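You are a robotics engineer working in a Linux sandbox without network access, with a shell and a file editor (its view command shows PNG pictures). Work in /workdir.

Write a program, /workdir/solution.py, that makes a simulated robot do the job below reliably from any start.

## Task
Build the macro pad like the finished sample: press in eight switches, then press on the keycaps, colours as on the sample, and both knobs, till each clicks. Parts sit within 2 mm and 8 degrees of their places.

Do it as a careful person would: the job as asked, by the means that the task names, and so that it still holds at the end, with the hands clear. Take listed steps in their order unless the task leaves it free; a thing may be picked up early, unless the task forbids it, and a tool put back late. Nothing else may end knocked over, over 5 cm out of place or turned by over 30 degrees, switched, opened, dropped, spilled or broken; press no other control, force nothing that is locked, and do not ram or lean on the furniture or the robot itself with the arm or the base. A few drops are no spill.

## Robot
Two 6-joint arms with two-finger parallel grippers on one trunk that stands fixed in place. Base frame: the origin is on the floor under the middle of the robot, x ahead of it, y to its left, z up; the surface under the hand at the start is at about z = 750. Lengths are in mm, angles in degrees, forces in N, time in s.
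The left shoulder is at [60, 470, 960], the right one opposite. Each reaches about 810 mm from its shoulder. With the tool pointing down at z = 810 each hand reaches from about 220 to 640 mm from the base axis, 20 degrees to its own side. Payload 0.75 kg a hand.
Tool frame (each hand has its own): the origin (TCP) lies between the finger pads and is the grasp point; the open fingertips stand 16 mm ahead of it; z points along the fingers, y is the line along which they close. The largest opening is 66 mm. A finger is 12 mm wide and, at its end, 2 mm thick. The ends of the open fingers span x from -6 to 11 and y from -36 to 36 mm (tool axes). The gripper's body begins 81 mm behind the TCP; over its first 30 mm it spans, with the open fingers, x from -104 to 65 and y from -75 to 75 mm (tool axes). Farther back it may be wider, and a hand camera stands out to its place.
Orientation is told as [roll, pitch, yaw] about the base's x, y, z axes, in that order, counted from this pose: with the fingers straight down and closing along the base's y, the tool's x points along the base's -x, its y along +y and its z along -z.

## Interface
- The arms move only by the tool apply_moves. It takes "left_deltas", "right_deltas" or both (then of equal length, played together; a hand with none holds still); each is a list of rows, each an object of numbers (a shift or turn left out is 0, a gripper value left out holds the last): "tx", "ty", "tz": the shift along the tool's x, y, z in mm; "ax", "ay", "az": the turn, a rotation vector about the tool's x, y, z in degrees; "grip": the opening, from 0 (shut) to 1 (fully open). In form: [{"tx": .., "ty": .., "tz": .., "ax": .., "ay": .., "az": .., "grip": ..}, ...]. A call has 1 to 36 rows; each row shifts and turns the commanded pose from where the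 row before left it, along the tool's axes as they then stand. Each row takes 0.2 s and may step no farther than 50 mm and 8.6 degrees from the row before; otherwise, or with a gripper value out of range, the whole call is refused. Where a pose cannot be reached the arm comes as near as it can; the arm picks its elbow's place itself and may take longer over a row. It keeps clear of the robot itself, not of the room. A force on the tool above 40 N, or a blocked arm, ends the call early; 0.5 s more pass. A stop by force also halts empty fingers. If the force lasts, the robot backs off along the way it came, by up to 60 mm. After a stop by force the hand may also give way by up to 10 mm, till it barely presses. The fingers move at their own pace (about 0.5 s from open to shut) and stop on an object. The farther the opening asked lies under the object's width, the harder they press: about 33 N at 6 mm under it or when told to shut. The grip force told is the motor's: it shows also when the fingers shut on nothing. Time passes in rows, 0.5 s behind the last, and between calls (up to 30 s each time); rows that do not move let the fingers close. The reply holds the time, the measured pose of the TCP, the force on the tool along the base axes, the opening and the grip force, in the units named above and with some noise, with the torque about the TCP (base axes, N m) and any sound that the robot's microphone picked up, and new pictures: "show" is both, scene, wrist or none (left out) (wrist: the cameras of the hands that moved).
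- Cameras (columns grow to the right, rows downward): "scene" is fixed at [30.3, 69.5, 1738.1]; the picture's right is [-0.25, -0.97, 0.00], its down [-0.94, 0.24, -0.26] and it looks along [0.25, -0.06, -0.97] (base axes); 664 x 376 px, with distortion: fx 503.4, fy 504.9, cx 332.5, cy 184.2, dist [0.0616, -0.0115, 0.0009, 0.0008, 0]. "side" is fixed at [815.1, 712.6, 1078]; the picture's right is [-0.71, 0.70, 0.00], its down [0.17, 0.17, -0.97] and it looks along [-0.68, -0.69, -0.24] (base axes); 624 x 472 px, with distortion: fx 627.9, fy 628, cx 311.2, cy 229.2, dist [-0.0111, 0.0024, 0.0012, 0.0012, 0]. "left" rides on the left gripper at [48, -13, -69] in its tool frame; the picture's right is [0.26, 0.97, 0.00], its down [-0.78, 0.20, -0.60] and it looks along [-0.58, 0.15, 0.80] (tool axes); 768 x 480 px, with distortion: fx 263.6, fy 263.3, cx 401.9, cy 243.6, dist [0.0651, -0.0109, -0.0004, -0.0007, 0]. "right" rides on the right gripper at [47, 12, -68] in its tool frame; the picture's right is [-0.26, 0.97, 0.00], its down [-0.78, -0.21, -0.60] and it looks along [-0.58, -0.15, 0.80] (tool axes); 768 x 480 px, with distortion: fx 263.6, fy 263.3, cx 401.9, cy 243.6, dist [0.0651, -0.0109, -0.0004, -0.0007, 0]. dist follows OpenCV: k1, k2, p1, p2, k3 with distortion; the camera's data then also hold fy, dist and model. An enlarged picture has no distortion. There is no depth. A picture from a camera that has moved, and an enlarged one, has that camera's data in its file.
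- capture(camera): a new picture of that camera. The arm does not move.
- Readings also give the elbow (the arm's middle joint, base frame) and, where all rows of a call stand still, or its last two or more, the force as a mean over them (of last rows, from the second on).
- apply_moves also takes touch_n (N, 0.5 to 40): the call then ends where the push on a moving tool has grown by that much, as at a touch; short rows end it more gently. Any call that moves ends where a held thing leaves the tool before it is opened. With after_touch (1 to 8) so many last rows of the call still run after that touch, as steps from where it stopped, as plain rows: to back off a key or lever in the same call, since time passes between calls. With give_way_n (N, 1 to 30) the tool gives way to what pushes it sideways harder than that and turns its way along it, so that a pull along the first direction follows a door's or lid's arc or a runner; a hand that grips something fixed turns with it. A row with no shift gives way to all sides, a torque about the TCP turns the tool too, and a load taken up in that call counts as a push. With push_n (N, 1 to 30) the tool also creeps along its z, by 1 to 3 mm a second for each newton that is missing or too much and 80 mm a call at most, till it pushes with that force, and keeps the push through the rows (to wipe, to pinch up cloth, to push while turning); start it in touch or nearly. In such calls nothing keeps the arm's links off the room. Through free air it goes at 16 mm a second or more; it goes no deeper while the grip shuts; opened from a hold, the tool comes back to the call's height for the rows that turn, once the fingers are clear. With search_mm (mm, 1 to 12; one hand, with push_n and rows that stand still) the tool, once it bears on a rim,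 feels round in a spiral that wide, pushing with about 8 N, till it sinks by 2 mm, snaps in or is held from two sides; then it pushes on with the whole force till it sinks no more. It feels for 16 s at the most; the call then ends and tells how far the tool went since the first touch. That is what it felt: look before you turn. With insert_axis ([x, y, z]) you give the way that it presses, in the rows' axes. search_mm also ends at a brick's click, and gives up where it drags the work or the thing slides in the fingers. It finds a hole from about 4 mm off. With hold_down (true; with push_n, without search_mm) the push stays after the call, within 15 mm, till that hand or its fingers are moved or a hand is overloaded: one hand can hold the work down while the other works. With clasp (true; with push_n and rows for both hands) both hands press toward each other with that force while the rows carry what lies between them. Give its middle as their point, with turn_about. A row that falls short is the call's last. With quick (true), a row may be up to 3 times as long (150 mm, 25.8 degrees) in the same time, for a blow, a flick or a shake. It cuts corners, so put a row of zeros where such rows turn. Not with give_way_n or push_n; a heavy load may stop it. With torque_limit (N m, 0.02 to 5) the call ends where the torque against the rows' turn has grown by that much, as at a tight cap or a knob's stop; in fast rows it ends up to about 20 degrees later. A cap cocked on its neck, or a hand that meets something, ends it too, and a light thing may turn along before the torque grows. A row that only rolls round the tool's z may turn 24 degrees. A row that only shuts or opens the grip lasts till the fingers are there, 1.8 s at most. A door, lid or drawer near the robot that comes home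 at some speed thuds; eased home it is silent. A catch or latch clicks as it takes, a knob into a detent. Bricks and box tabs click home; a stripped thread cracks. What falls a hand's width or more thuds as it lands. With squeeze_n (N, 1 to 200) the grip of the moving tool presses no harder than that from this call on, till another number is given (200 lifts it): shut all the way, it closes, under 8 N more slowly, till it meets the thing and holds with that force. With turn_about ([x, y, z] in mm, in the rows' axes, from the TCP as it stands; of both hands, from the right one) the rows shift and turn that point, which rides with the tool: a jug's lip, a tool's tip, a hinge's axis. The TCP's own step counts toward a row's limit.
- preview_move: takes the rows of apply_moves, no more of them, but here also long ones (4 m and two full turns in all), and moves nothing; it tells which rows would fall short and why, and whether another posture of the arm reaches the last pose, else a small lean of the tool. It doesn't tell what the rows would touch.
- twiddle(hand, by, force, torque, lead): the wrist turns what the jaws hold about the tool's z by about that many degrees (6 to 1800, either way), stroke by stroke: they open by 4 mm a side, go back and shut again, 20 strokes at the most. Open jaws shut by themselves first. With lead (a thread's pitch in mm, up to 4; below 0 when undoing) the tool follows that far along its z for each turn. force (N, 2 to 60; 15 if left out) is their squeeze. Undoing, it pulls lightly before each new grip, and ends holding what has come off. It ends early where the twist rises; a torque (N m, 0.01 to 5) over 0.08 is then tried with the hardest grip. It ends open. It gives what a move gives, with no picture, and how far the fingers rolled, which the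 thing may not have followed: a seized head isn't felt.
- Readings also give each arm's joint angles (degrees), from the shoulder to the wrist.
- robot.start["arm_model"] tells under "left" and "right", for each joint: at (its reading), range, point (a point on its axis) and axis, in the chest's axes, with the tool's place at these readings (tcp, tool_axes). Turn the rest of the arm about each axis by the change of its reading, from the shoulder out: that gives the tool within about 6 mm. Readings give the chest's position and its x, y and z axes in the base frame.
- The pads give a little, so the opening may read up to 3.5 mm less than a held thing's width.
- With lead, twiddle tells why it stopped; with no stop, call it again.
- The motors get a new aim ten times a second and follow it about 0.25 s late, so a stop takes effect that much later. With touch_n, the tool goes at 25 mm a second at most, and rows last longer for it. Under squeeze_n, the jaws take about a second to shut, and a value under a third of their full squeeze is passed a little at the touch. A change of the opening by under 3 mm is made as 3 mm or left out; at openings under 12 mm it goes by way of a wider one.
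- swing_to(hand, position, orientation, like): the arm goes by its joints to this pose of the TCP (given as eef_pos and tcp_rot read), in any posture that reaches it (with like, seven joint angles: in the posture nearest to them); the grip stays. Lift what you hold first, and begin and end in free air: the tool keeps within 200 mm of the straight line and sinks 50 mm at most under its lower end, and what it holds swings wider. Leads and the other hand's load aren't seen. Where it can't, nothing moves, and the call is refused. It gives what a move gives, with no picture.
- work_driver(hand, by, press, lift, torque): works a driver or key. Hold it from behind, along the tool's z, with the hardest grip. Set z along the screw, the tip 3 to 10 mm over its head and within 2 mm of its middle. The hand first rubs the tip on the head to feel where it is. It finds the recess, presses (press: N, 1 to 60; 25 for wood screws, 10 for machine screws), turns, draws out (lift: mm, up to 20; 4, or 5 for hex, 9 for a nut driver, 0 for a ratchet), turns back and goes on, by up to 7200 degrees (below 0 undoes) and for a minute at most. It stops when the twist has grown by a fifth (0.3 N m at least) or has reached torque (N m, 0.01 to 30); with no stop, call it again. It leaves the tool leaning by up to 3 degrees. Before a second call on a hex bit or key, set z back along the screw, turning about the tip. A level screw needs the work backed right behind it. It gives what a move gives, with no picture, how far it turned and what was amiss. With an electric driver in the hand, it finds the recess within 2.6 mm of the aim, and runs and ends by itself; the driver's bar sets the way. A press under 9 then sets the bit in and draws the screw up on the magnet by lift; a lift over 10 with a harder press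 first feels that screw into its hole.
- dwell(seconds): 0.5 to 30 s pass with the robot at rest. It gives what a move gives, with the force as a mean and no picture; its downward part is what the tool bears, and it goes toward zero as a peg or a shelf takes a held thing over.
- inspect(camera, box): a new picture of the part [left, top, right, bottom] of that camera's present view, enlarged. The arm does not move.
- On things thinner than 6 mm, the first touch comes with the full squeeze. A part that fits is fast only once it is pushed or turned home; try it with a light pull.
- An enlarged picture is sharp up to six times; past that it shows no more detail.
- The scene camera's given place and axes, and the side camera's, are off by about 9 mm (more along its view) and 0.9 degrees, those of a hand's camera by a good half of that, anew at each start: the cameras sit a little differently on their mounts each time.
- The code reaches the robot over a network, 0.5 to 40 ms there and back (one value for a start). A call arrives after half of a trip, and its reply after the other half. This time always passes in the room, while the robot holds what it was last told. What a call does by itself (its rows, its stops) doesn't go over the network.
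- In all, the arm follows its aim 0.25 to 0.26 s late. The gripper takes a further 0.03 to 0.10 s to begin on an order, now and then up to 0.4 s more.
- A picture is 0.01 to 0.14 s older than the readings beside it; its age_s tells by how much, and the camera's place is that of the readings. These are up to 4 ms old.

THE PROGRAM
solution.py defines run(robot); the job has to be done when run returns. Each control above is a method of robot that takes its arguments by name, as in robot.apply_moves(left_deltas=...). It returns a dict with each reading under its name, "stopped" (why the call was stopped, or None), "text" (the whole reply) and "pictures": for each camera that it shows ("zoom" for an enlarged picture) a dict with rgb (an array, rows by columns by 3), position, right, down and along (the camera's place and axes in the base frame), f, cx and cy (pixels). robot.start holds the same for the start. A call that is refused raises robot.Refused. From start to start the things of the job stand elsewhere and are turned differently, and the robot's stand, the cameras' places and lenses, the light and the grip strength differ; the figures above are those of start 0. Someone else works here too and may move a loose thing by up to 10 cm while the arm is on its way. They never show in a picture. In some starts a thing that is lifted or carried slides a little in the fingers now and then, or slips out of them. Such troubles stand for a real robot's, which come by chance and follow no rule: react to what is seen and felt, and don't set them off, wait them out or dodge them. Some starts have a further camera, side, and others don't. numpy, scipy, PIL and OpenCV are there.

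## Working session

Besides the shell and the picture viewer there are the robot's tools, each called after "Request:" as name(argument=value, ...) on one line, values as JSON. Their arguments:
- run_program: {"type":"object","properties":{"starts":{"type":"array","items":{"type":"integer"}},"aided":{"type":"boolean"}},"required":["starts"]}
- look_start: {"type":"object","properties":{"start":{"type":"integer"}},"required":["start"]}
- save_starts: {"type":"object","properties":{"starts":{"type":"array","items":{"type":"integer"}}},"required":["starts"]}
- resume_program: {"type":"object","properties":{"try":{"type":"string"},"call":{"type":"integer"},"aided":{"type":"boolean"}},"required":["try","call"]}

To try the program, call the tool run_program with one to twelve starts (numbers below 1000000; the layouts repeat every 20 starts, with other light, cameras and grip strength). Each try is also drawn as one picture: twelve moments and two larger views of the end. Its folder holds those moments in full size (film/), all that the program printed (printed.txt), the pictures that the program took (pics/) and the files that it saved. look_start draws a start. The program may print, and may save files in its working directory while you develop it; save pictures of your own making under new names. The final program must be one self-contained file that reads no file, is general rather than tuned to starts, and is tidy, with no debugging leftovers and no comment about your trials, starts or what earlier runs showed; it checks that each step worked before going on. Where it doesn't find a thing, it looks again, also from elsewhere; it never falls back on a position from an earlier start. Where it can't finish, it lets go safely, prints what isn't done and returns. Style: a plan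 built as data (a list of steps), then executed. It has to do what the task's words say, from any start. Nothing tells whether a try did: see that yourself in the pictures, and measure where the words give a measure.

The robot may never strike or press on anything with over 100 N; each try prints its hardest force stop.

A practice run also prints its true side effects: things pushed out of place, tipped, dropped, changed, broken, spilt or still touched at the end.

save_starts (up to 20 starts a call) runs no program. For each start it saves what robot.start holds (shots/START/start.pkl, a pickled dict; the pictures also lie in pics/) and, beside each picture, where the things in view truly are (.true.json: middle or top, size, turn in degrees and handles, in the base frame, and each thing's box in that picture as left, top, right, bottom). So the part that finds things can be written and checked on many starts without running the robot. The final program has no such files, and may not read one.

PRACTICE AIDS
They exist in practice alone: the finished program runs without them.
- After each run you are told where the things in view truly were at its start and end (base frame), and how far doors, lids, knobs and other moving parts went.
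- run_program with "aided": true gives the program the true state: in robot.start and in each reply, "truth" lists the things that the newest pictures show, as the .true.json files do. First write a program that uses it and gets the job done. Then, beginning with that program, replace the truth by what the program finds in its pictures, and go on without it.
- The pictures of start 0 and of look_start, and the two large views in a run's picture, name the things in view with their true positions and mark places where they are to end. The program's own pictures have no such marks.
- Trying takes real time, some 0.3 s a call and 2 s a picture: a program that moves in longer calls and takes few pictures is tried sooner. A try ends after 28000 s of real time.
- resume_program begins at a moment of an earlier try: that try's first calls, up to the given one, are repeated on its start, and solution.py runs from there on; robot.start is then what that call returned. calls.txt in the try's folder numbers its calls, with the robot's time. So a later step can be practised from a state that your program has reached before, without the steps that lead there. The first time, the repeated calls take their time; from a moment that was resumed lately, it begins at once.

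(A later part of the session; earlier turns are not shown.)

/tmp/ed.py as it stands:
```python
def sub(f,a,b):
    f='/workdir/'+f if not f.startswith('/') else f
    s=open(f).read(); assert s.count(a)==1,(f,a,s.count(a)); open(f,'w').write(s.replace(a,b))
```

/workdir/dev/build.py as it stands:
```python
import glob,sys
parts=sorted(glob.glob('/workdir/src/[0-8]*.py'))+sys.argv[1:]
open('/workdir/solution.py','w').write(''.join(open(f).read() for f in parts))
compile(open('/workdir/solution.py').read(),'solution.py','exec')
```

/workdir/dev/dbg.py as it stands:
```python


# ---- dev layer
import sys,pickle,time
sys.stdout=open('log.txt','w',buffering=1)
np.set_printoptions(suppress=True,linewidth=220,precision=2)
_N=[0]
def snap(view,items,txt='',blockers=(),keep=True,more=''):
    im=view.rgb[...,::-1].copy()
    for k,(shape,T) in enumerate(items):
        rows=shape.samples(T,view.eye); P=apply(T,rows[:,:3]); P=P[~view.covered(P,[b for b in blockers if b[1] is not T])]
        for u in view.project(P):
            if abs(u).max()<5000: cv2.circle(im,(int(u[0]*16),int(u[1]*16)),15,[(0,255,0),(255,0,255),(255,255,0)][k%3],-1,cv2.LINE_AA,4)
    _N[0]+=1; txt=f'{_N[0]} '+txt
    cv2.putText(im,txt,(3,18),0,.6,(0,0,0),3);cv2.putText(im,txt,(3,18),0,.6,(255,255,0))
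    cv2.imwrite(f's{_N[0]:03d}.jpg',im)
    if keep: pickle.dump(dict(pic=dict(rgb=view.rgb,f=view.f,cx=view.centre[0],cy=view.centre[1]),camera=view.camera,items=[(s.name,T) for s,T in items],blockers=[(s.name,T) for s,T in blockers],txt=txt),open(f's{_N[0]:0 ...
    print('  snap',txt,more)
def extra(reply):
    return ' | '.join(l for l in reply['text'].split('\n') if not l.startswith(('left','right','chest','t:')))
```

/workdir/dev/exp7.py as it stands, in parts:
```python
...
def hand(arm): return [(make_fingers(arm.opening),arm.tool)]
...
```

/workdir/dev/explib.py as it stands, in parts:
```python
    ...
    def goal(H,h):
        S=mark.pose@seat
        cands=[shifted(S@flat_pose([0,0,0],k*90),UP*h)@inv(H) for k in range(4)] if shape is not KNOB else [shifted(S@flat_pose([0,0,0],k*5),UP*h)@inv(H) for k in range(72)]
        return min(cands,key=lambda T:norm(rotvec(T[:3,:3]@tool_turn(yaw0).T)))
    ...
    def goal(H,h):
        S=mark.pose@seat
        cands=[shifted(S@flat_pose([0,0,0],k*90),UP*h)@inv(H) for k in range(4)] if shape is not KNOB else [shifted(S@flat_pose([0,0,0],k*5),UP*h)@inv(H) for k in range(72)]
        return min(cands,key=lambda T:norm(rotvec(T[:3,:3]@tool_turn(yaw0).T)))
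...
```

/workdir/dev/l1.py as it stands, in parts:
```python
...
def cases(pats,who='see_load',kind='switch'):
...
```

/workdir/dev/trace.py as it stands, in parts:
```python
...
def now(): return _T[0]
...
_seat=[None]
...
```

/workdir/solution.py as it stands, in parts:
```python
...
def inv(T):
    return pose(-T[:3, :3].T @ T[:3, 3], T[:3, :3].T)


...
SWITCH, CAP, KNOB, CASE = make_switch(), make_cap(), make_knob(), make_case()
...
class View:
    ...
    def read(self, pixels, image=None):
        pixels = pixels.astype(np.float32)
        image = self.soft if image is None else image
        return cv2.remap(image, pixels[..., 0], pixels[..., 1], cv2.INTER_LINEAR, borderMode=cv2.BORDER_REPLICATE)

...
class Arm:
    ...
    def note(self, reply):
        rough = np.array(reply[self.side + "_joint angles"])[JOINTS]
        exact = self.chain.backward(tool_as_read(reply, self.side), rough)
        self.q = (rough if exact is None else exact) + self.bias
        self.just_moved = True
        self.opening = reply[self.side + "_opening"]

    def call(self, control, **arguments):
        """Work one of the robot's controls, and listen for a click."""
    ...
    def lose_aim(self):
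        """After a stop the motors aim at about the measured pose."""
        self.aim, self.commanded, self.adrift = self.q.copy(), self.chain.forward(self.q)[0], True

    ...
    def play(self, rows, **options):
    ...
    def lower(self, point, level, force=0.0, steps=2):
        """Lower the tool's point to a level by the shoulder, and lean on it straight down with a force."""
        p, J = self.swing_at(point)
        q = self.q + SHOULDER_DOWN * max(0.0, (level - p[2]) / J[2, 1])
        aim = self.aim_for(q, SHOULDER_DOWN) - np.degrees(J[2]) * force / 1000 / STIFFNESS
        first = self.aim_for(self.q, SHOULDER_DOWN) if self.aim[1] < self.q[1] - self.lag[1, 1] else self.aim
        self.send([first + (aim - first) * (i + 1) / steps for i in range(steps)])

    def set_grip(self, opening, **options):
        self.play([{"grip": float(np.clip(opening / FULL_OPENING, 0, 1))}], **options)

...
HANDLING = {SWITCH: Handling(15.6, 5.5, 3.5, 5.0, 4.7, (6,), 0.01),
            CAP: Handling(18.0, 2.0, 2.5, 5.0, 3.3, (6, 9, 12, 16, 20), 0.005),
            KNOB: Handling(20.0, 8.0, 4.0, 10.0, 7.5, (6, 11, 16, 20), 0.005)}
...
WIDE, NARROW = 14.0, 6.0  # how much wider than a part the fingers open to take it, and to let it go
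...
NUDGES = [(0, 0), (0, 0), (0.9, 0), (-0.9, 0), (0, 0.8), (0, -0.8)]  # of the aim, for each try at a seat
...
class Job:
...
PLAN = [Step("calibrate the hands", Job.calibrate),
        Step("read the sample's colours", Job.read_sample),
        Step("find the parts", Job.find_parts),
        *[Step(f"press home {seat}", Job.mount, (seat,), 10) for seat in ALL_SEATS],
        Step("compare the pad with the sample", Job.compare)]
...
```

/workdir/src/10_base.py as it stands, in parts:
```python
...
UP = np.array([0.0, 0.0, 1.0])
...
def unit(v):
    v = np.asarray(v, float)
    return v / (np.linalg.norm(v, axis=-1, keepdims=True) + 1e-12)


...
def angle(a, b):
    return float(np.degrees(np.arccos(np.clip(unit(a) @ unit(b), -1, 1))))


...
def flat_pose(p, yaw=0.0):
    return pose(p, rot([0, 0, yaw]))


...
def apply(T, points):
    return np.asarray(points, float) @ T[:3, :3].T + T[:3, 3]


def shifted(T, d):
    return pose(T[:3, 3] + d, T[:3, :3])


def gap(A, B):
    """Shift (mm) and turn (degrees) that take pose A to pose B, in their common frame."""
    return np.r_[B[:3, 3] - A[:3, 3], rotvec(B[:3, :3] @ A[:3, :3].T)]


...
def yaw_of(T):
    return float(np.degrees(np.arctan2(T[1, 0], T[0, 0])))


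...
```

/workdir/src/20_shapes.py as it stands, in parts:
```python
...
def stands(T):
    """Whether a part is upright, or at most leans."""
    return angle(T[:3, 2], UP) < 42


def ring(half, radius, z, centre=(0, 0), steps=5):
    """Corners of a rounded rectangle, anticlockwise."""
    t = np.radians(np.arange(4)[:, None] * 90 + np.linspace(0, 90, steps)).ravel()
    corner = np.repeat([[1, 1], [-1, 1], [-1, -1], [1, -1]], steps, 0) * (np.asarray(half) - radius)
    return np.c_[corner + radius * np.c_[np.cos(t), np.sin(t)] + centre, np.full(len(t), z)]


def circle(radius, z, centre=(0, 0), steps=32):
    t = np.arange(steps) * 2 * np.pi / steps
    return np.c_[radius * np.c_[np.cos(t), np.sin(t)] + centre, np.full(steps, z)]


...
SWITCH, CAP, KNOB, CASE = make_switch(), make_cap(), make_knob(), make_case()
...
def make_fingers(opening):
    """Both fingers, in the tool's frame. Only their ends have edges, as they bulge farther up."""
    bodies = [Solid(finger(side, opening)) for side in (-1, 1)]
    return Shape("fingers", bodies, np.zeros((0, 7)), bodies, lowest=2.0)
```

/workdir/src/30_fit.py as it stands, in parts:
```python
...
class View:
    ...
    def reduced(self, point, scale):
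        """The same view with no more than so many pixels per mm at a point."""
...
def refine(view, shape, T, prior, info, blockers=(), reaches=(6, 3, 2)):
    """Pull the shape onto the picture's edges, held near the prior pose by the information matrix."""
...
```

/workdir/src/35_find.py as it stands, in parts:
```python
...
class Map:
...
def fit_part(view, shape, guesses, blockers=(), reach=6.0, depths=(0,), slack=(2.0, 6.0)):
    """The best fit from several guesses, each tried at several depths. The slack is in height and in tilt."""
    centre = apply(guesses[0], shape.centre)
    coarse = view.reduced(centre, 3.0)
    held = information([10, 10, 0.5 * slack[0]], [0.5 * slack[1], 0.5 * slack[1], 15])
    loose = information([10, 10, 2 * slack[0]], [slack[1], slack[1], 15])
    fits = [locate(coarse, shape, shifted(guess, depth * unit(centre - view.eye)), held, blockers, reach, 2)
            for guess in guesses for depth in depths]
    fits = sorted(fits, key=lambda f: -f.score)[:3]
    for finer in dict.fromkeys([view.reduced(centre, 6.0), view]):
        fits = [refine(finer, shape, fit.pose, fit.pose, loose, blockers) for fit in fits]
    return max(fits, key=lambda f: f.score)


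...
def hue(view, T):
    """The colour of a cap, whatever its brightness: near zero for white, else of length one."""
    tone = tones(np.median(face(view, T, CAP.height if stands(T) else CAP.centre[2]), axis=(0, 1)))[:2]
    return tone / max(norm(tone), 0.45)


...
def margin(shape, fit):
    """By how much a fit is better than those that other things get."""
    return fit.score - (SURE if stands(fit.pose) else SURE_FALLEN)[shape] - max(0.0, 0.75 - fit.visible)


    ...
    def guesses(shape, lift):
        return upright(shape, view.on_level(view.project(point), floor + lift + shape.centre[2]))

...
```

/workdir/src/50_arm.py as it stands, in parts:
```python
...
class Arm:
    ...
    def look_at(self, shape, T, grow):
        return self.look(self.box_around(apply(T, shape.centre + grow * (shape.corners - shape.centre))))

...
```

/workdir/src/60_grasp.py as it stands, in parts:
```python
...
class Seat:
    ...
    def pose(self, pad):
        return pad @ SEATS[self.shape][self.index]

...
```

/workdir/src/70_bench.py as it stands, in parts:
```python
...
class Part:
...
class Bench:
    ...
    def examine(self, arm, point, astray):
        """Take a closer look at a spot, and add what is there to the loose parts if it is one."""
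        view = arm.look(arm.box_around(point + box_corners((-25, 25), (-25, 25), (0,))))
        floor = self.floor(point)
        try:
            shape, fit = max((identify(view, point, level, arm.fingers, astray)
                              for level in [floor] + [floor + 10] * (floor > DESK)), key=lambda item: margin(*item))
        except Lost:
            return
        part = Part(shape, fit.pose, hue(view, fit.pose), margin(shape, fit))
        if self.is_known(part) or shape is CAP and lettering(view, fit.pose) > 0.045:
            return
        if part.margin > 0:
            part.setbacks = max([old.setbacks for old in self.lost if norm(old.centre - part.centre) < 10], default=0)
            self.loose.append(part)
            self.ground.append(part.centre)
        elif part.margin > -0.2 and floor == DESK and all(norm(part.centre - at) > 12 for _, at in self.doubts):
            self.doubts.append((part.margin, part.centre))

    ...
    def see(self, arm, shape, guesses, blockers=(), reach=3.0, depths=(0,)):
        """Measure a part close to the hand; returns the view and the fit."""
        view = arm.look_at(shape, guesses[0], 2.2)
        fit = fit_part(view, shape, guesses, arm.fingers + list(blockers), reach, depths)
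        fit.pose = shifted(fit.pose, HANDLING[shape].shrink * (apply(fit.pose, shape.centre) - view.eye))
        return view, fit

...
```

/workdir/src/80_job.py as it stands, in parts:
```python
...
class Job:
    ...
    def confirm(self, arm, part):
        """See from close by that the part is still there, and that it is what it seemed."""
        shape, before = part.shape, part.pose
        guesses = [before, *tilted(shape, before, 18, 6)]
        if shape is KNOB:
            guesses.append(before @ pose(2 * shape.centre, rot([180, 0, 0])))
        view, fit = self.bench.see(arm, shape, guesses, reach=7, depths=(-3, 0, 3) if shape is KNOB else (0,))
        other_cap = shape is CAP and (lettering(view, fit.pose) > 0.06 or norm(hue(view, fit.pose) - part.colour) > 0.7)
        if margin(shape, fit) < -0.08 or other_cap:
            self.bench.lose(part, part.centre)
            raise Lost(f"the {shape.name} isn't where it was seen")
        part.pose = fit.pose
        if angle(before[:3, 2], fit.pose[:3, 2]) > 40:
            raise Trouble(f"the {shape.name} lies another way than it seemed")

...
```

```bash
cd /workdir && cat dev/ed.py && cat > /tmp/e.py <<'EOF'
from ed import sub
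sub('src/20_shapes.py','''    return angle(T[:3, 2], UP) < 42

''','''    return angle(T[:3, 2], UP) < 42


def is_plumb(T):
    return angle(T[:3, 2], UP) < 10


def settled(shape, T):
    """The pose of a part that lies about: if it seems nearly plumb, it is so exactly."""
    if not is_plumb(T):
        return T
    return flat_pose(apply(T, shape.centre), yaw_of(T)) @ pose(-shape.centre)

''')
sub('src/70_bench.py','''        """Measure a part close to the hand; returns the view and the fit."""
        view = arm.look_at(shape, guesses[0], 2.2)
        fit = fit_part(view, shape, guesses, arm.fingers + list(blockers), reach, depths)
''','''        """Measure a part close to the hand. It keeps the tilt of the first guess unless the picture speaks against it."""
        view, blockers = arm.look_at(shape, guesses[0], 2.2), arm.fingers + list(blockers)
        free = fit_part(view, shape, guesses, blockers, reach, depths)
        kept = fit_part(view, shape, guesses[:1], blockers, reach, (-2, 0, 2), slack=(2, 0.3))
        fit = kept if kept.score > free.score - 0.02 else free
''')
sub('src/70_bench.py','''        part = Part(shape, fit.pose, hue(view, fit.pose), margin(shape, fit))
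''','''        part = Part(shape, settled(shape, fit.pose), hue(view, fit.pose), margin(shape, fit))
''')
sub('src/80_job.py','''        part.pose = fit.pose
        if angle(before''','''        part.pose = settled(shape, fit.pose)
        if angle(before''')
sub('src/80_job.py','''            part.pose = fit.pose
            grasp =''','''            part.pose = settled(shape, fit.pose)
            grasp =''')
EOF
PYTHONPATH=dev python3 /tmp/e.py && cat > dev/l2.py <<'EOF'
from l1 import *
for name,v,T,guess,tool,sc in cases(['026','028','029']):
    bl=[(make_fingers(14.5),tool)]; A=tool[:3,:3]
    t=time.time(); f=fit_part(v,SWITCH,[guess],bl,2.0,(-2,0,2),slack=(2,0.3)); t=time.time()-t
    print(f'{name} old {sc:.2f} {(gap(guess,T).reshape(2,3)@A).round(1).ravel()} new {f.score:.2f} {(gap(guess,f.pose).reshape(2,3)@A).round(1).ravel()} {t:.2f}s')
EOF
cd /workdir && PYTHONPATH=dev python3 dev/l2.py
```

```text
def sub(f,a,b):
    f='/workdir/'+f if not f.startswith('/') else f
    s=open(f).read(); assert s.count(a)==1,(f,a,s.count(a)); open(f,'w').write(s.replace(a,b))Traceback (most recent call last):
  File "/workdir/dev/l2.py", line 1, in <module>
    from l1 import *
  File "/workdir/dev/l1.py", line 3, in <module>
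    from core import *
  File "/workdir/dev/core.py", line 3, in <module>
    for f in sorted(glob.glob('/workdir/src/[0-8]*.py')): exec(compile(open(f).read(),f,'exec'),globals())
                                                          ~~~~^^^^^^^^^^^^^^^^^^^^^^^^^^^^^^^^^^^^^^^^^^^^
  File "/workdir/src/10_base.py", line 5, in <module>
    import cv2
ModuleNotFoundError: No module named 'cv2'
```

```bash
cd /workdir && echo $PYTHONPATH; python3 dev/l2.py
```

```text
026_start1:22 old 0.46 [-0.8  0.2  0.  -1.1 -4.2 -0. ] new 0.35 [-0.6  0.3  1.1 -0.2  0.   0.1] 0.13s
026_start1:29 old 0.49 [-1.1 -0.2 -0.4  0.  -4.3  0.2] new 0.36 [-1.   0.2  1.1 -0.1  0.1 -0.2] 0.13s
026_start1:37 old 0.47 [-0.5  0.7  0.4 -0.6 -3.9 -1.4] new 0.59 [ 1.1  0.4 -0.5  0.3  0.4 -1.4] 0.13s
026_start11:58 old 0.46 [-2.3  0.4  0.4 -0.6 -3.8  0.1] new 0.58 [-0.7  0.1 -1.   0.1  0.1  0. ] 0.13s
026_start11:73 old 0.46 [-0.6  0.2  0.4 -8.8  3.1 -1.5] new 0.29 [-0.3 -1.7 -1.1 -0.2  0.2  0.7] 0.13s
026_start11:89 old 0.45 [-0.7  0.5  1.1 -2.4 -3.3 -0.6] new 0.58 [ 1.  -0.3 -0.6 -0.1  0.3  0.1] 0.12s
026_start11:109 old 0.43 [-1.3  0.5  1.2 12.5 -1.7  0.2] new 0.24 [-1.1  3.1  1.8  0.8 -0.2 -5.5] 0.14s
026_start11:130 old 0.38 [-2.9 -0.4  1.8 -7.7  1.5  0.4] new 0.28 [-2.5 -2.2  0.2 -0.2 -0.   0.9] 0.14s
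026_start11:131 old 0.42 [ 3.6 -0.6  0.6 -7.9 27.4 -1.2] new 0.29 [-2.5 -2.2  0.5 -0.2 -0.   0.8] 0.15s
026_start11:148 old 0.44 [-1.8  1.2  1.2 -1.3 -3.7 -0.6] new 0.59 [-0.1  0.6 -0.4  0.   0.2 -0.2] 0.13s
026_start4:78 old 0.48 [-1.5  0.8  1.9 -5.5 -2.4 -1.9] new 0.56 [ 0.3 -1.  -0.5  0.   0.1 -0. ] 0.13s
029_start1:22 old 0.48 [-0.8 -0.7 -0.  -0.4 -4.1 -0.8] new 0.57 [ 0.7 -0.9 -0.8  0.1  0.3 -0.9] 0.12s
029_start1:33 old 0.49 [-0.8  0.   1.6 -0.7 -4.5 -0.5] new 0.60 [ 0.7 -0.2  1.   0.   0.3 -0.5] 0.13s
029_start11:68 old 0.44 [-1.9  1.2  0.8 -1.  -3.4 -0. ] new 0.57 [-0.2  0.7 -0.9  0.   0.2  0. ] 0.13s
029_start13:53 old 0.45 [-1.7  0.3  0.2 -0.7 -4.  -0.1] new 0.56 [-0.1 -0.  -0.9  0.   0.2 -0.2] 0.12s
029_start13:75 old 0.23 [-0.9 -0.4  1.9 -3.6 -2.3  2.7] new 0.24 [ 0.4 -1.2  0.4 -0.1  0.   1. ] 0.13s
029_start13:76 old 0.38 [ -0.8   1.7   2.4 -13.5  -0.5  -0.3] new 0.24 [-0.1 -1.   1.6 -0.9 -0.   5.5] 0.13s
029_start13:98 old 0.12 [ 0.2  0.3 -0.8  0.4  0.9 -7.4] new 0.21 [-1.7  0.3 -3.1  0.2  0.  -1.2] 0.13s
029_start13:125 old 0.23 [ 0.3  0.7 -2.8 -5.9 -2.7 -3.1] new 0.25 [ 1.9 -1.  -5.1 -0.  -0.  -0.7] 0.12s
029_start15:61 old 0.50 [ 1.4  0.7  0.7 -0.1 -4.6 -0.6] new 0.63 [ 3.   0.5 -0.1  0.1  0.  -0.8] 0.12s
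```

```bash
cd /workdir && cat > /tmp/e.py <<'EOF'
from ed import sub
sub('src/35_find.py','''    fits = sorted(fits, key=lambda f: -f.score)[:3]
    for finer in dict.fromkeys([view.reduced(centre, 6.0), view]):
        fits = [refine(finer, shape, fit.pose, fit.pose, loose, blockers) for fit in fits]
    return max(fits, key=lambda f: f.score)
''','''    starts = [fit.pose for fit in sorted(fits, key=lambda f: -f.score)[:3]]
    finer = view.reduced(centre, 6.0)
    fits = [refine(finer, shape, T, T, loose, blockers) for T in starts]
    best = max(fits, key=lambda f: f.score).pose
    top = apply(best, shape.height * UP)
    for depth in (-3, -1.5, 1.5, 3):  # edges that lie close together are easily mixed up at a wrong depth
        T = shifted(best, depth * unit(top - view.eye))
        fits.append(refine(finer, shape, T, T, held, blockers, (3, 2)))
    fits = [refine(view, shape, fit.pose, fit.pose, loose, blockers) for fit in sorted(fits, key=lambda f: -f.score)[:3]]
    return max(fits, key=lambda f: f.score)
''')
EOF
PYTHONPATH=dev python3 /tmp/e.py; python3 dev/l2.py
```

```text
026_start1:22 old 0.46 [-0.8  0.2  0.  -1.1 -4.2 -0. ] new 0.60 [ 0.8 -0.2 -1.  -0.1  0.1 -0. ] 0.13s
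026_start1:29 old 0.49 [-1.1 -0.2 -0.4  0.  -4.3  0.2] new 0.61 [ 0.4 -0.3 -0.9  0.1  0.2 -0. ] 0.13s
026_start1:37 old 0.47 [-0.5  0.7  0.4 -0.6 -3.9 -1.4] new 0.59 [ 1.1  0.4 -0.4  0.3  0.4 -1.4] 0.13s
026_start11:58 old 0.46 [-2.3  0.4  0.4 -0.6 -3.8  0.1] new 0.58 [-0.7  0.1 -1.   0.1  0.1  0. ] 0.13s
026_start11:73 old 0.46 [-0.6  0.2  0.4 -8.8  3.1 -1.5] new 0.29 [-0.3 -1.7 -1.1 -0.2  0.2  0.7] 0.13s
026_start11:89 old 0.45 [-0.7  0.5  1.1 -2.4 -3.3 -0.6] new 0.58 [ 1.  -0.3 -0.6 -0.1  0.3  0.1] 0.13s
026_start11:109 old 0.43 [-1.3  0.5  1.2 12.5 -1.7  0.2] new 0.24 [-1.1  3.1  1.8  0.8 -0.2 -5.5] 0.14s
026_start11:130 old 0.38 [-2.9 -0.4  1.8 -7.7  1.5  0.4] new 0.28 [-2.5 -2.2  0.2 -0.2 -0.   0.9] 0.14s
026_start11:131 old 0.42 [ 3.6 -0.6  0.6 -7.9 27.4 -1.2] new 0.29 [-2.5 -2.2  0.5 -0.2 -0.   0.8] 0.14s
026_start11:148 old 0.44 [-1.8  1.2  1.2 -1.3 -3.7 -0.6] new 0.59 [-0.1  0.6 -0.4  0.   0.2 -0.3] 0.13s
026_start4:78 old 0.48 [-1.5  0.8  1.9 -5.5 -2.4 -1.9] new 0.56 [ 0.3 -1.  -0.5  0.   0.1 -0. ] 0.14s
029_start1:22 old 0.48 [-0.8 -0.7 -0.  -0.4 -4.1 -0.8] new 0.57 [ 0.7 -0.9 -0.8  0.1  0.3 -0.9] 0.13s
029_start1:33 old 0.49 [-0.8  0.   1.6 -0.7 -4.5 -0.5] new 0.60 [ 0.7 -0.2  1.   0.   0.3 -0.5] 0.13s
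029_start11:68 old 0.44 [-1.9  1.2  0.8 -1.  -3.4 -0. ] new 0.57 [-0.2  0.7 -0.9  0.   0.2  0. ] 0.13s
029_start13:53 old 0.45 [-1.7  0.3  0.2 -0.7 -4.  -0.1] new 0.56 [-0.1 -0.  -0.9  0.   0.2 -0.2] 0.13s
029_start13:75 old 0.23 [-0.9 -0.4  1.9 -3.6 -2.3  2.7] new 0.25 [ 0.  -1.1  1.2 -0.2 -0.   0.3] 0.14s
029_start13:76 old 0.38 [ -0.8   1.7   2.4 -13.5  -0.5  -0.3] new 0.24 [-0.1 -1.1  1.5 -0.1  0.  -0. ] 0.14s
029_start13:98 old 0.12 [ 0.2  0.3 -0.8  0.4  0.9 -7.4] new 0.21 [-1.7  0.3 -3.1  0.2  0.  -1.2] 0.14s
029_start13:125 old 0.23 [ 0.3  0.7 -2.8 -5.9 -2.7 -3.1] new 0.25 [ 1.9 -1.  -5.1 -0.  -0.  -0.7] 0.13s
029_start15:61 old 0.50 [ 1.4  0.7  0.7 -0.1 -4.6 -0.6] new 0.63 [ 3.   0.5 -0.1  0.1  0.1 -0.8] 0.13s
```

```bash
cd /workdir && cat > dev/exp13.py <<'EOF'


# ---- experiment: the built-in search
OFFS=[(0,0),(1.8,0),(-1.8,0),(0,1.6),(0,-1.6),(1.5,1.5),(-2.5,-1),(2.5,-1)]
def _truth(reply,near):
    T=reply.get('truth') or []
    return T
def push_in(self,goal):
    load,arm,h=self.load,self.load.arm,HANDLING[self.load.part.shape]
    seat=_seat[0]; rest=seat.pose(self.bench.pads[CASE])
    def at(): return apply(inv(rest),apply(arm.tool,load.foot)).round(2)
    arm.lower(load.foot,goal[2,3]+h.rim-1.0,0,3)
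    down=arm.tool[:3,:3].T@-UP
    t=now(); print('   before',at())
    r=arm.call(arm.robot.apply_moves,**{arm.side+'_deltas':[{}]*3},push_n=8,search_mm=3,insert_axis=down.round(3).tolist())
    arm.note(r); print('   SEARCH',round(now()-t,1),'s',at(),r[arm.side+'_ft_force'],extra(r))
    r=arm.call(arm.robot.apply_moves,**{arm.side+'_deltas':[{}]*2})
    arm.note(r); print('   then',at(),r[arm.side+'_ft_force'],extra(r))
    arm.lose_aim()
    return True
Job.push_in=push_in
_ins=Job.insert
def insert(self,seat):
    NUDGES[0]=OFFS[seat.index%8] if seat.shape is SWITCH else OFFS[(seat.index+1)%8]
    print('   offset',NUDGES[0])
    _ins(self,seat)
Job.insert=insert
def let_go(self):
    arm=self.load.arm; opening,self.load=arm.opening,None
    arm.set_grip(opening+NARROW)
    up=arm.tool[:3,:3].T@UP*8
    arm.play([dict(tx=float(up[0]),ty=float(up[1]),tz=float(up[2]))]*4); arm.lose_aim()
Job.let_go=let_go
PLAN[:]=PLAN[:3+8]
CAP_T=800
EOF
python3 dev/build.py dev/dbg.py dev/trace.py dev/exp13.py && python3 -c "import ast;ast.parse(open('solution.py').read())"
```

```text
(no output)
```

Request:
run_program(starts=[3,5,13])

```text
start 3: the program ran to its end; ended at 801 s after 547 calls; force stops 0; side effects: none; picture: runs/030_start3/film.png
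truly, at the start (base frame, mm): macro pad case middle [501.0, 86.0, 765.0], turned -90.0 degrees; key switch middle [335.0, 307.0, 758.0], turned 154.0 degrees; red blank keycap middle [410.0, 102.0, 755.0], turned -34.0 degrees; key switch middle [407.0, 211.0, 758.0], turned 156.0 degrees; white blank keycap middle [338.0, 32.0, 755.0], turned -14.0 degrees; key switch middle [489.0, -8.0, 758.0], turned 93.0 degrees; teal blank keycap middle [338.0, -192.0, 760.0], turned -178.0 degrees; key switch middle [359.0, -131.0, 763.0], turned 68.0 degrees; yellow blank keycap middle [395.0, 262.0, 755.0], turned 142.0 degrees; key switch middle [396.0, 52.0, 758.0], turned 72.0 degrees; teal blank keycap middle [385.0, -238.0, 760.0], turned 55.0 degrees; key switch middle [520.0, 367.0, 758.0], turned 3.0 degrees; yellow blank keycap middle [444.0, -196.0, 755.0], turned 72.0 degrees; key switch middle [354.0, 249.0, 758.0], turned 102.0 degrees; white blank keycap middle [410.0, -32.0, 755.0], turned 95.0 degrees; key switch middle [658.0, 198.0, 758.0], turned -30.0 degrees
truly, at the end (base frame, mm): macro pad case middle [461.0, 97.0, 765.0], turned -78.0 degrees; key switch middle [478.0, 146.0, 771.0], turned -78.0 degrees; red blank keycap middle [400.0, 100.0, 755.0], turned -32.0 degrees; key switch middle [433.0, 98.0, 771.0], turned 102.0 degrees; white blank keycap middle [338.0, 32.0, 755.0], turned -14.0 degrees; key switch middle [486.0, 109.0, 772.0], turned -77.0 degrees; teal blank keycap middle [338.0, -192.0, 760.0], turned -178.0 degrees; key switch middle [482.0, 128.0, 771.0], turned 12.0 degrees; yellow blank keycap middle [395.0, 262.0, 755.0], turned 142.0 degrees; key switch middle [425.0, 135.0, 771.0], turned -168.0 degrees; teal blank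 keycap middle [385.0, -238.0, 760.0], turned 55.0 degrees; key switch middle [429.0, 116.0, 771.0], turned 102.0 degrees; yellow blank keycap middle [444.0, -196.0, 755.0], turned 72.0 degrees; key switch middle [437.0, 79.0, 771.0], turned -168.0 degrees; white blank keycap middle [410.0, -32.0, 755.0], turned 95.0 degrees; key switch middle [658.0, 198.0, 758.0], turned -30.0 degrees

start 5: the program ran to its end; ended at 802 s after 560 calls; force stops 0; side effects: pad switch is still touched; picture: runs/030_start5/film.png
truly, at the start (base frame, mm): macro pad case middle [445.0, 230.0, 765.0], turned -90.0 degrees; key switch middle [416.0, 572.0, 758.0], turned 148.0 degrees; red blank keycap middle [380.0, 10.0, 760.0], turned -14.0 degrees; key switch middle [516.0, 331.0, 758.0], turned -71.0 degrees; white blank keycap middle [417.0, -45.0, 755.0], turned -10.0 degrees; key switch middle [599.0, 435.0, 758.0], turned 114.0 degrees; teal blank keycap middle [327.0, 245.0, 755.0], turned 1.0 degrees; key switch middle [378.0, 327.0, 758.0], turned -135.0 degrees; yellow blank keycap middle [336.0, 84.0, 760.0], turned 47.0 degrees; key switch middle [555.0, 389.0, 758.0], turned 147.0 degrees; teal blank keycap middle [387.0, -95.0, 755.0], turned -168.0 degrees; key switch middle [359.0, 489.0, 758.0], turned -128.0 degrees; yellow blank keycap middle [267.0, 2.0, 755.0], turned -174.0 degrees; key switch middle [325.0, 309.0, 758.0], turned 24.0 degrees; white blank keycap middle [322.0, 2.0, 760.0], turned -126.0 degrees; key switch middle [543.0, 499.0, 758.0], turned -32.0 degrees
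truly, at the end (base frame, mm): macro pad case middle [435.0, 252.0, 765.0], turned -93.0 degrees; key switch middle [462.0, 258.0, 771.0], turned 177.0 degrees; red blank keycap middle [380.0, 10.0, 760.0], turned -14.0 degrees; key switch middle [410.0, 299.0, 771.0], turned -3.0 degrees; white blank keycap middle [417.0, -45.0, 755.0], turned -10.0 degrees; key switch middle [408.0, 261.0, 771.0], turned 88.0 degrees; teal blank keycap middle [327.0, 245.0, 755.0], turned 1.0 degrees; key switch middle [407.0, 242.0, 771.0], turned -93.0 degrees; yellow blank keycap middle [336.0, 84.0, 760.0], turned 47.0 degrees; key switch middle [409.0, 280.0, 771.0], turned 178.0 degrees; teal blank keycap middle [387.0, -95.0, 755.0], turned -168.0 degrees; key switch middle [463.0, 277.0, 771.0], turned -93.0 degrees; yellow blank keycap middle [267.0, 2.0, 755.0], turned -174.0 degrees; key switch middle [464.0, 296.0, 771.0], turned 87.0 degrees; white blank keycap middle [322.0, 2.0, 760.0], turned -126.0 degrees; key switch middle [463.0, 240.0, 778.0], turned -3.0 degrees

start 13: the program ran to its end; ended at 699 s after 469 calls; force stops 0; side effects: none; picture: runs/030_start13/film.png
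truly, at the start (base frame, mm): macro pad case middle [462.0, 51.0, 765.0], turned -86.0 degrees; key switch middle [379.0, 140.0, 758.0], turned 69.0 degrees; red blank keycap middle [357.0, 14.0, 755.0], turned -11.0 degrees; key switch middle [347.0, 385.0, 758.0], turned 81.0 degrees; white blank keycap middle [339.0, 122.0, 755.0], turned -107.0 degrees; key switch middle [576.0, 193.0, 758.0], turned -117.0 degrees; teal blank keycap middle [334.0, -195.0, 760.0], turned -176.0 degrees; key switch middle [327.0, 333.0, 758.0], turned 179.0 degrees; yellow blank keycap middle [366.0, 54.0, 755.0], turned -104.0 degrees; key switch middle [464.0, 170.0, 758.0], turned 33.0 degrees; teal blank keycap middle [369.0, -122.0, 760.0], turned -71.0 degrees; key switch middle [555.0, 273.0, 758.0], turned -91.0 degrees; yellow blank keycap middle [274.0, 15.0, 755.0], turned 52.0 degrees; key switch middle [417.0, 370.0, 758.0], turned 106.0 degrees; white blank keycap middle [319.0, 35.0, 755.0], turned -154.0 degrees; key switch middle [278.0, 97.0, 758.0], turned 87.0 degrees
truly, at the end (base frame, mm): macro pad case middle [438.0, 75.0, 765.0], turned -84.0 degrees; key switch middle [409.0, 99.0, 771.0], turned 5.0 degrees; red blank keycap middle [357.0, 14.0, 755.0], turned -11.0 degrees; key switch middle [462.0, 104.0, 771.0], turned -175.0 degrees; white blank keycap middle [339.0, 122.0, 755.0], turned -107.0 degrees; key switch middle [466.0, 66.0, 771.0], turned 5.0 degrees; teal blank keycap middle [334.0, -195.0, 760.0], turned -176.0 degrees; key switch middle [464.0, 85.0, 771.0], turned -84.0 degrees; yellow blank keycap middle [366.0, 54.0, 755.0], turned -104.0 degrees; key switch middle [412.0, 61.0, 771.0], turned 96.0 degrees; teal blank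 keycap middle [369.0, -122.0, 760.0], turned -71.0 degrees; key switch middle [410.0, 80.0, 771.0], turned -174.0 degrees; yellow blank keycap middle [274.0, 15.0, 755.0], turned 52.0 degrees; key switch middle [460.0, 123.0, 771.0], turned -174.0 degrees; white blank keycap middle [319.0, 35.0, 755.0], turned -154.0 degrees; key switch middle [407.0, 118.0, 771.0], turned 6.0 degrees
```

```bash
cd /workdir; for s in 3 5 13; do echo == $s; grep "offset\|before\|SEARCH\|check_seated\|^press\|see_load\|  snap [0-9]* case" runs/030_start$s/log.txt | sed 's/  snap [0-9]* //; s/ sd .*//' | awk '/^case/{if(!c)print; c=1; next}{c=0; print}' | cut -c1-230 | head -48; done
```

```text
== 3
   offset (0, 0)
see_load switch 0.59 v0.86 [469.8 140.  796.1] yaw 92 tilt 1 moved [-0.5 -1.4 -0.4  0.3 -0.   1.1] t 116.8
case 0.70 v0.60 [498.1  93.5 767.5] yaw -90 tilt 0 moved [-0.33  0.87 -0.49 -0.23 -0.26 -0.08]
   before [1.17 1.16 6.42]
   SEARCH 17.2 s [ 3.26 -0.32  4.26] [-14.9, 11.5, 13.3] the left tool went since the first touch: [-1.9, -1.9, -1.1]
case 0.70 v0.65 [502.4  91.9 767.6] yaw -92 tilt 0 moved [ 4.26 -1.7  -0.05  0.14  0.23 -1.77]
check_seated switch 0.18 v1.00 [473.2 135.3 759.6] yaw -92 tilt 3 moved [-3.5 -2.3 -3.  -2.8 -0.3 -0.3] t 151.4
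press home switch 1: the part doesn't sit in switch 1
   offset (0, 0)
see_load switch 0.60 v0.87 [474.1 140.1 794.8] yaw 88 tilt 0 moved [-0.7  1.3  0.1 -0.2 -0.1  0.1] t 172.3
case 0.69 v0.60 [502.4  92.  767.6] yaw -92 tilt 0 moved [-0.04  0.09 -0.09  0.06 -0.22 -0.  ]
   before [1.08 0.16 5.39]
   SEARCH 9.9 s [0.74 1.03 4.3 ] [8.3, -5.9, 6.0] the left tool went since the first touch: [1.3, 0.4, -1.1] | stopped in row 3 (left hand): it sank and bears again, or is held from two sides; the commanded pose is now the measure
case 0.71 v0.62 [502.8  91.7 767.6] yaw -92 tilt 0 moved [ 0.44 -0.37 -0.06 -0.22  0.09  0.08]
check_seated switch 0.68 v1.00 [477.1 137.5 765.9] yaw -91 tilt 6 moved [ 0.1  0.1  3.5 -1.1 -5.5  0.7] t 199.5
   offset (1.8, 0)
see_load switch 0.59 v0.85 [476.  119.6 796.9] yaw 88 tilt 1 moved [-0.5  1.5 -0.6 -0.2 -0.1  0. ] t 219.2
case 0.75 v0.68 [502.5  91.8 767.9] yaw -92 tilt 0 moved [-0.2   0.03  0.23 -0.12 -0.03 -0.04]
   before [-1.28  0.31  6.74]
   SEARCH 16.7 s [-0.01  1.35  2.78] [5.1, -7.0, 9.2] the left tool went since the first touch: [0.4, -1.3, -3.8]
case 0.74 v0.66 [498.8  96.7 767.8] yaw -91 tilt 0 moved [-3.6   4.91 -0.16 -0.11  0.11  0.95]
check_seated switch 0.68 v1.00 [471.9 123.1 764.5] yaw -90 tilt 1 moved [-0.2  0.1  2.   0.1 -0.3  0.3] t 254.0
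   offset (-1.8, 0)
see_load switch 0.65 v0.83 [468.  104.9 795.5] yaw -91 tilt 1 moved [-0.4  0.1  0.6  0.2 -0.  -0.1] t 276.0
case 0.61 v0.63 [498.1  95.1 768.4] yaw -91 tilt 1 moved [-0.62 -1.68  0.63  1.01  0.29  0.09]
   before [-2.11 -0.48  5.48]
   SEARCH 17.8 s [-2.09 -1.22  2.19] [-13.4, 5.7, 6.8] the left tool went since the first touch: [-1.0, 2.4, 0.1]
case 0.59 v0.69 [497.   97.7 768.3] yaw -90 tilt 1 moved [-1.09  2.66 -0.06  0.13  0.21  0.45]
check_seated switch 0.66 v1.00 [470.1 104.6 764.4] yaw -90 tilt 1 moved [ 0.2 -0.1  0.8 -0.  -0.4 -0.2] t 308.3
   offset (0, 1.6)
see_load switch 0.62 v0.82 [468.9  87.3 795.7] yaw 90 tilt 1 moved [-0.7  1.2 -0.3 -0.3 -0.1 -0. ] t 336.1
case 0.67 v0.59 [497.2  99.1 767.9] yaw -90 tilt 0 moved [ 0.26  1.43 -0.41 -0.94 -0.45 -0.14]
   before [ 0.74 -1.37  6.12]
   SEARCH 17.1 s [ 1.33 -1.44  3.33] [9.9, -7.3, 8.4] the left tool went since the first touch: [0.0, -0.5, -2.7]
case 0.68 v0.51 [496.6  99.  767.8] yaw -90 tilt 0 moved [-0.5  -0.11 -0.09 -0.14  0.24  0.03]
check_seated switch 0.21 v0.95 [469.8  89.  761.5] yaw -90 tilt 7 moved [ 0.2  2.1 -1.6 -4.6 -4.9  0.3] t 368.2
press home switch 4: the part doesn't sit in switch 4
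   offset (0, 1.6)
see_load switch 0.55 v0.90 [468.3  86.  796.9] yaw -90 tilt 0 moved [ 0.1  0.1  0.2 -0.1 -0.2  0.7] t 385.8
case 0.57 v0.67 [495.9  97.6 768.6] yaw -90 tilt 0 moved [-0.71 -1.52  0.78  0.72  0.04 -0.05]
   before [0.36 1.86 4.78]
   SEARCH 17.5 s [-2.74 -2.72  1.65] [-1.8, -6.1, 14.4] the left tool went since the first touch: [-4.7, 3.3, -3.0]
case 0.61 v0.63 [492.8 100.4 768.5] yaw -90 tilt 1 moved [-3.12  2.84 -0.02 -0.02  0.09  0.  ]
check_seated switch 0.70 v1.00 [466.4  88.4 764.5] yaw -90 tilt 0 moved [ 0.6 -0.   0.9  0.1 -0.4 -0.1] t 412.8
   offset (0, -1.6)
see_load switch 0.59 v0.83 [517.5 148.7 795.1] yaw 90 tilt 1 moved [-0.5  1.5 -0.3 -0.4 -0.1  0.3] t 444.1
case 0.63 v0.61 [493.5 101.9 767.9] yaw -90 tilt 1 moved [ 0.66  1.47 -0.59 -0.7  -0.82  0.08]
   before [0.46 3.03 6.56]
== 5
   offset (0, 0)
see_load switch 0.62 v0.82 [422.9 269.3 799.5] yaw 91 tilt 2 moved [ 0.4 -1.1  0.1 -1.4 -0.7  0.8] t 135.6
case 0.73 v0.56 [448.4 225.8 768. ] yaw -90 tilt 0 moved [-0.03 -0.22  0.03  0.   -0.48  0.06]
   before [0.32 0.86 5.02]
   SEARCH 17.1 s [-0.51 -0.35  3.38] [-7.2, 2.5, 11.8] the left tool went since the first touch: [-1.6, 1.2, -1.7]
case 0.72 v0.55 [446.5 227.2 768.1] yaw -89 tilt 0 moved [-1.92  1.51  0.09 -0.02  0.06  1.47]
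check_seated switch 0.64 v1.00 [418.3 271.8 764.5] yaw -89 tilt 1 moved [-0.2  0.2  1.6 -0.2 -0.1 -0.2] t 163.0
   offset (1.8, 0)
see_load switch 0.61 v0.86 [418.9 251.4 796.3] yaw 91 tilt 1 moved [ 0.3 -0.6 -0.1 -0.3 -0.2  0.1] t 184.9
case 0.74 v0.60 [446.5 227.3 767.9] yaw -89 tilt 1 moved [ 0.06  0.13 -0.1  -0.25 -0.09  0.01]
   before [-1.49  0.42  5.27]
   SEARCH 17.1 s [-3.11 -1.12  4.25] [3.8, -10.3, 8.5] the left tool went since the first touch: [-2.0, 2.1, -0.5]
case 0.70 v0.59 [443.6 229.4 767.9] yaw -89 tilt 0 moved [-2.82  2.07 -0.06  0.06  0.01  0.17]
check_seated switch 0.56 v1.00 [416.2 255.3 767.1] yaw -84 tilt 15 moved [  0.4   0.7   4.4   7.5 -12.4   4.1] t 217.9
press home switch 2: the part doesn't sit in switch 2
   offset (1.8, 0)
see_load switch 0.56 v0.82 [416.6 254.8 798.8] yaw 91 tilt 10 moved [ 0.8  0.7  0.8  3.3 -9.2 -0.4] t 239.0
case 0.72 v0.60 [442.5 229.6 768. ] yaw -88 tilt 0 moved [-0.98  0.23  0.14 -0.07  0.16  0.7 ]
   before [-1.06  1.27  6.23]
   SEARCH 17.1 s [-0.56  2.07  4.46] [-18.0, 2.7, 16.6] the left tool went since the first touch: [0.5, -0.5, -1.5]
case 0.51 v0.59 [450.1 236.6 767.8] yaw -93 tilt 1 moved [ 7.64  6.91 -0.26 -0.69 -0.3  -5.43]
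check_seated switch 0.21 v0.70 [423.1 259.3 767.9] yaw -93 tilt 9 moved [-1.5 -4.7  5.7  4.8  8.2  0.7] t 265.1
press home switch 2: the part doesn't sit in switch 2
   offset (1.8, 0)
see_load switch 0.60 v0.88 [424.9 261.8 797.5] yaw 87 tilt 1 moved [-0.2 -0.   0.1 -0.2  0.2 -0.3] t 289.3
case 0.74 v0.60 [449.7 232.2 767.9] yaw -93 tilt 0 moved [-0.35 -4.39  0.13  0.83  0.06  0.27]
   before [-1.76  0.71  5.32]
   SEARCH 17.2 s [-4.3  -0.28  2.76] [-1.9, -6.4, 13.4] the left tool went since the first touch: [-0.9, 2.9, -2.4]
case 0.74 v0.56 [448.3 236.5 767.9] yaw -95 tilt 0 moved [-1.26  4.24  0.01 -0.05  0.16 -1.53]
check_seated switch 0.67 v1.00 [423.3 264.6 764.6] yaw -94 tilt 0 moved [-0.2  0.1  1.8  0.  -0.   0.3] t 316.9
   offset (-1.8, 0)
see_load switch 0.59 v0.88 [424.6 245.6 800.7] yaw 85 tilt 1 moved [-0.3  0.4  0.1 -0.2 -0.2  0.1] t 341.8
case 0.74 v0.53 [448.3 236.4 767.9] yaw -95 tilt 0 moved [-0.04 -0.08  0.01 -0.08 -0.03 -0.02]
   before [2.69 1.46 5.76]
   SEARCH 17.1 s [-0.14 -0.43  4.69] [3.9, -1.0, 7.9] the left tool went since the first touch: [-1.7, 2.9, -1.2]
case 0.71 v0.49 [445.8 237.6 767.9] yaw -94 tilt 0 moved [-2.38  1.2   0.    0.04  0.12  0.27]
check_seated switch 0.62 v1.00 [419.7 246.4 766.5] yaw -95 tilt 6 moved [ 0.3 -0.1  3.6 -0.1 -5.9 -0.5] t 369.5
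   offset (0, 1.6)
see_load switch 0.59 v0.88 [417.4 228.  797.4] yaw 86 tilt 0 moved [ 0.1 -0.   0.3 -0.1 -0.2  0. ] t 392.4
case 0.71 v0.47 [445.7 237.9 768.3] yaw -94 tilt 0 moved [-0.1   0.25  0.36 -0.01  0.18  0.03]
   before [-0.45 -1.32  4.73]
   SEARCH 17.3 s [-0.22  0.05  3.31] [2.9, 2.4, 14.6] the left tool went since the first touch: [0.1, -0.2, 0.0]
case 0.68 v0.43 [443.3 238.4 768. ] yaw -95 tilt 0 moved [-2.44  0.49 -0.28 -0.06  0.09 -0.79]
check_seated switch 0.66 v1.00 [415.1 228.9 764.7] yaw -95 tilt 0 moved [-0.2  0.2  1.5 -0.  -0.5 -0. ] t 421.8
   offset (0, -1.6)
see_load switch 0.58 v0.88 [469.9 281.9 792.7] yaw 85 tilt 1 moved [ 0.2 -0.6 -0.2 -0.3 -0.1 -0.1] t 441.9
case 0.60 v0.45 [443.5 237.4 768.7] yaw -95 tilt 1 moved [ 0.16 -1.01  0.74 -0.04 -0.81 -0.18]
   before [0.38 1.11 4.97]
== 13
   offset (0, 0)
see_load switch 0.62 v0.83 [430.6  96.3 797.1] yaw -86 tilt 1 moved [ 0.3  1.5  0.3  0.1 -0.1  0.5] t 112.8
case 0.44 v0.48 [461.8  50.4 767.8] yaw -87 tilt 0 moved [-0.63 -0.27 -0.16 -0.05  0.06 -0.03]
   before [-0.39 -0.15  4.22]
   SEARCH 6.1 s [0.59 0.51 2.07] [1.3, -2.3, 4.3] the left tool went since the first touch: [0.4, -0.5, -1.4] | stopped in row 3 (left hand): it sank and bears again, or is held from two sides; the commanded pose is now the measur
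case 0.45 v0.59 [462.5  50.3 766.5] yaw -87 tilt 2 moved [ 0.77 -0.16 -1.39 -0.52 -1.49 -0.26]
check_seated switch 0.68 v1.00 [431.8  94.  764.2] yaw -87 tilt 0 moved [-0.9  0.   3.7  0.3  1.1  0.3] t 131.1
   offset (1.8, 0)
see_load switch 0.65 v0.83 [433.5  74.8 793.8] yaw -87 tilt 2 moved [ 0.3  0.5 -0.3  0.1  0.1 -0.1] t 153.6
case 0.44 v0.55 [461.5  50.7 767.4] yaw -87 tilt 2 moved [-0.49  0.14  0.72  2.09  2.12  0.13]
   before [2.04 0.82 4.54]
   SEARCH 17.3 s [-3.57 -2.73  1.41] [1.9, -8.1, 7.3] the left tool went since the first touch: [-4.3, 6.3, -2.9]
case 0.53 v0.64 [458.2  54.7 768.2] yaw -87 tilt 0 moved [-3.06  3.95  0.73 -1.54 -0.49  0.18]
check_seated switch 0.68 v1.00 [430.   78.8 764. ] yaw -88 tilt 0 moved [ 0.1 -0.1  0.8  0.1 -0.3 -0.9] t 190.3
   offset (-1.8, 0)
see_load switch 0.55 v0.85 [430.8  60.2 799. ] yaw -86 tilt 0 moved [ 0.2  0.7 -0.1 -0.1 -0.1  0.5] t 215.8
case 0.57 v0.61 [458.4  54.4 768.2] yaw -86 tilt 0 moved [ 0.02 -0.18  0.08  0.14 -0.02  0.13]
   before [-2.06  0.3   4.6 ]
   SEARCH 10.1 s [0.19 0.42 2.19] [3.6, -4.0, 6.3] the left tool went since the first touch: [-0.5, -1.2, -1.5] | stopped in row 3 (left hand): it sank and bears again, or is held from two sides; the commanded pose is now the meas
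case 0.58 v0.63 [458.6  54.4 768. ] yaw -86 tilt 0 moved [ 0.11 -0.02 -0.15 -0.05 -0.1   0.03]
check_seated switch 0.68 v1.00 [431.3  59.7 764.3] yaw -86 tilt 0 moved [ 0.1  0.1  1.2  0.1 -0.2  0.8] t 236.2
   offset (0, 1.6)
see_load switch 0.57 v0.82 [433.1  38.4 798.2] yaw 93 tilt 1 moved [ 0.6  0.3 -0.2 -0.3 -0.  -0.1] t 260.7
case 0.76 v0.41 [458.9  54.8 767.4] yaw -87 tilt 1 moved [ 0.25  0.4  -0.66 -0.63  0.39 -0.14]
   before [-0.91 -1.74  4.58]
   SEARCH 17.5 s [-3.51 -2.82  2.96] [3.4, -8.6, 12.4] the left tool went since the first touch: [-2.4, 3.7, -0.6]
case 0.65 v0.44 [455.7  58.8 767.5] yaw -87 tilt 1 moved [-3.19  3.89  0.01 -0.01  0.1  -0.64]
check_seated switch 0.66 v1.00 [429.2  45.5 764.2] yaw -87 tilt 0 moved [-0.   0.   1.3  0.1 -0.5  0.6] t 297.6
   offset (0, -1.6)
see_load switch 0.56 v0.82 [478.5 104.9 793. ] yaw 94 tilt 1 moved [ 0.1  0.3 -0.  -0.3 -0.   0.7] t 323.8
case 0.58 v0.45 [455.3  59.  768. ] yaw -87 tilt 0 moved [-0.29 -0.02  0.48  0.25 -0.7  -0.14]
   before [0.61 1.97 5.11]
   SEARCH 17.3 s [-3.43  1.52  3.44] [-17.9, 8.2, 10.6] the left tool went since the first touch: [-1.3, 4.8, -1.6]
case 0.59 v0.51 [456.9  63.3 768. ] yaw -89 tilt 0 moved [ 1.72  4.36 -0.12  0.17 -0.07 -1.67]
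check_seated switch 0.65 v0.85 [482.9 109.3 764.4] yaw -89 tilt 0 moved [-0.2  0.5  1.3 -0.2  0.1  0.2] t 355.6
   offset (1.5, 1.5)
see_load switch 0.57 v0.82 [480.3  92.1 795. ] yaw 91 tilt 1 moved [ 0.4  0.2 -0.3  0.1 -0.1  0.4] t 383.5
case 0.62 v0.41 [456.9  63.4 768.2] yaw -89 tilt 0 moved [ 0.08  0.09  0.19 -0.13 -0.08  0.09]
   before [-1.51 -1.74  4.6 ]
   SEARCH 17.6 s [-4.22 -1.07  2.36] [-13.8, 4.0, 5.3] the left tool went since the first touch: [-0.3, 3.8, 0.1]
case 0.63 v0.43 [456.3  67.6 768.1] yaw -89 tilt 1 moved [-0.61  4.21 -0.03 -0.39 -0.08  0.3 ]
check_seated switch 0.66 v1.00 [482.4  94.3 764.3] yaw -90 tilt 0 moved [-0.3  0.1  1.2  0.2  0.2 -1.1] t 422.1
   offset (-2.5, -1)
see_load switch 0.58 v0.82 [479.8  76.9 790.8] yaw 91 tilt 0 moved [ 0.6 -0.6  0.2 -0.2  0.  -0.2] t 452.5
case 0.68 v0.39 [456.3  67.5 768.4] yaw -89 tilt 1 moved [ 0.06 -0.16  0.29  0.   -0.19  0.02]
   before [ 1.67 -0.67  3.06]
   SEARCH 17.3 s [ 0.7  -1.02  1.38] [7.4, -8.0, 8.6] the left tool went since the first touch: [-0.8, 1.1, -1.6]
case 0.61 v0.52 [452.8  68.3 768.1] yaw -86 tilt 0 moved [-3.56  0.72 -0.25  0.09  0.49  2.37]
```

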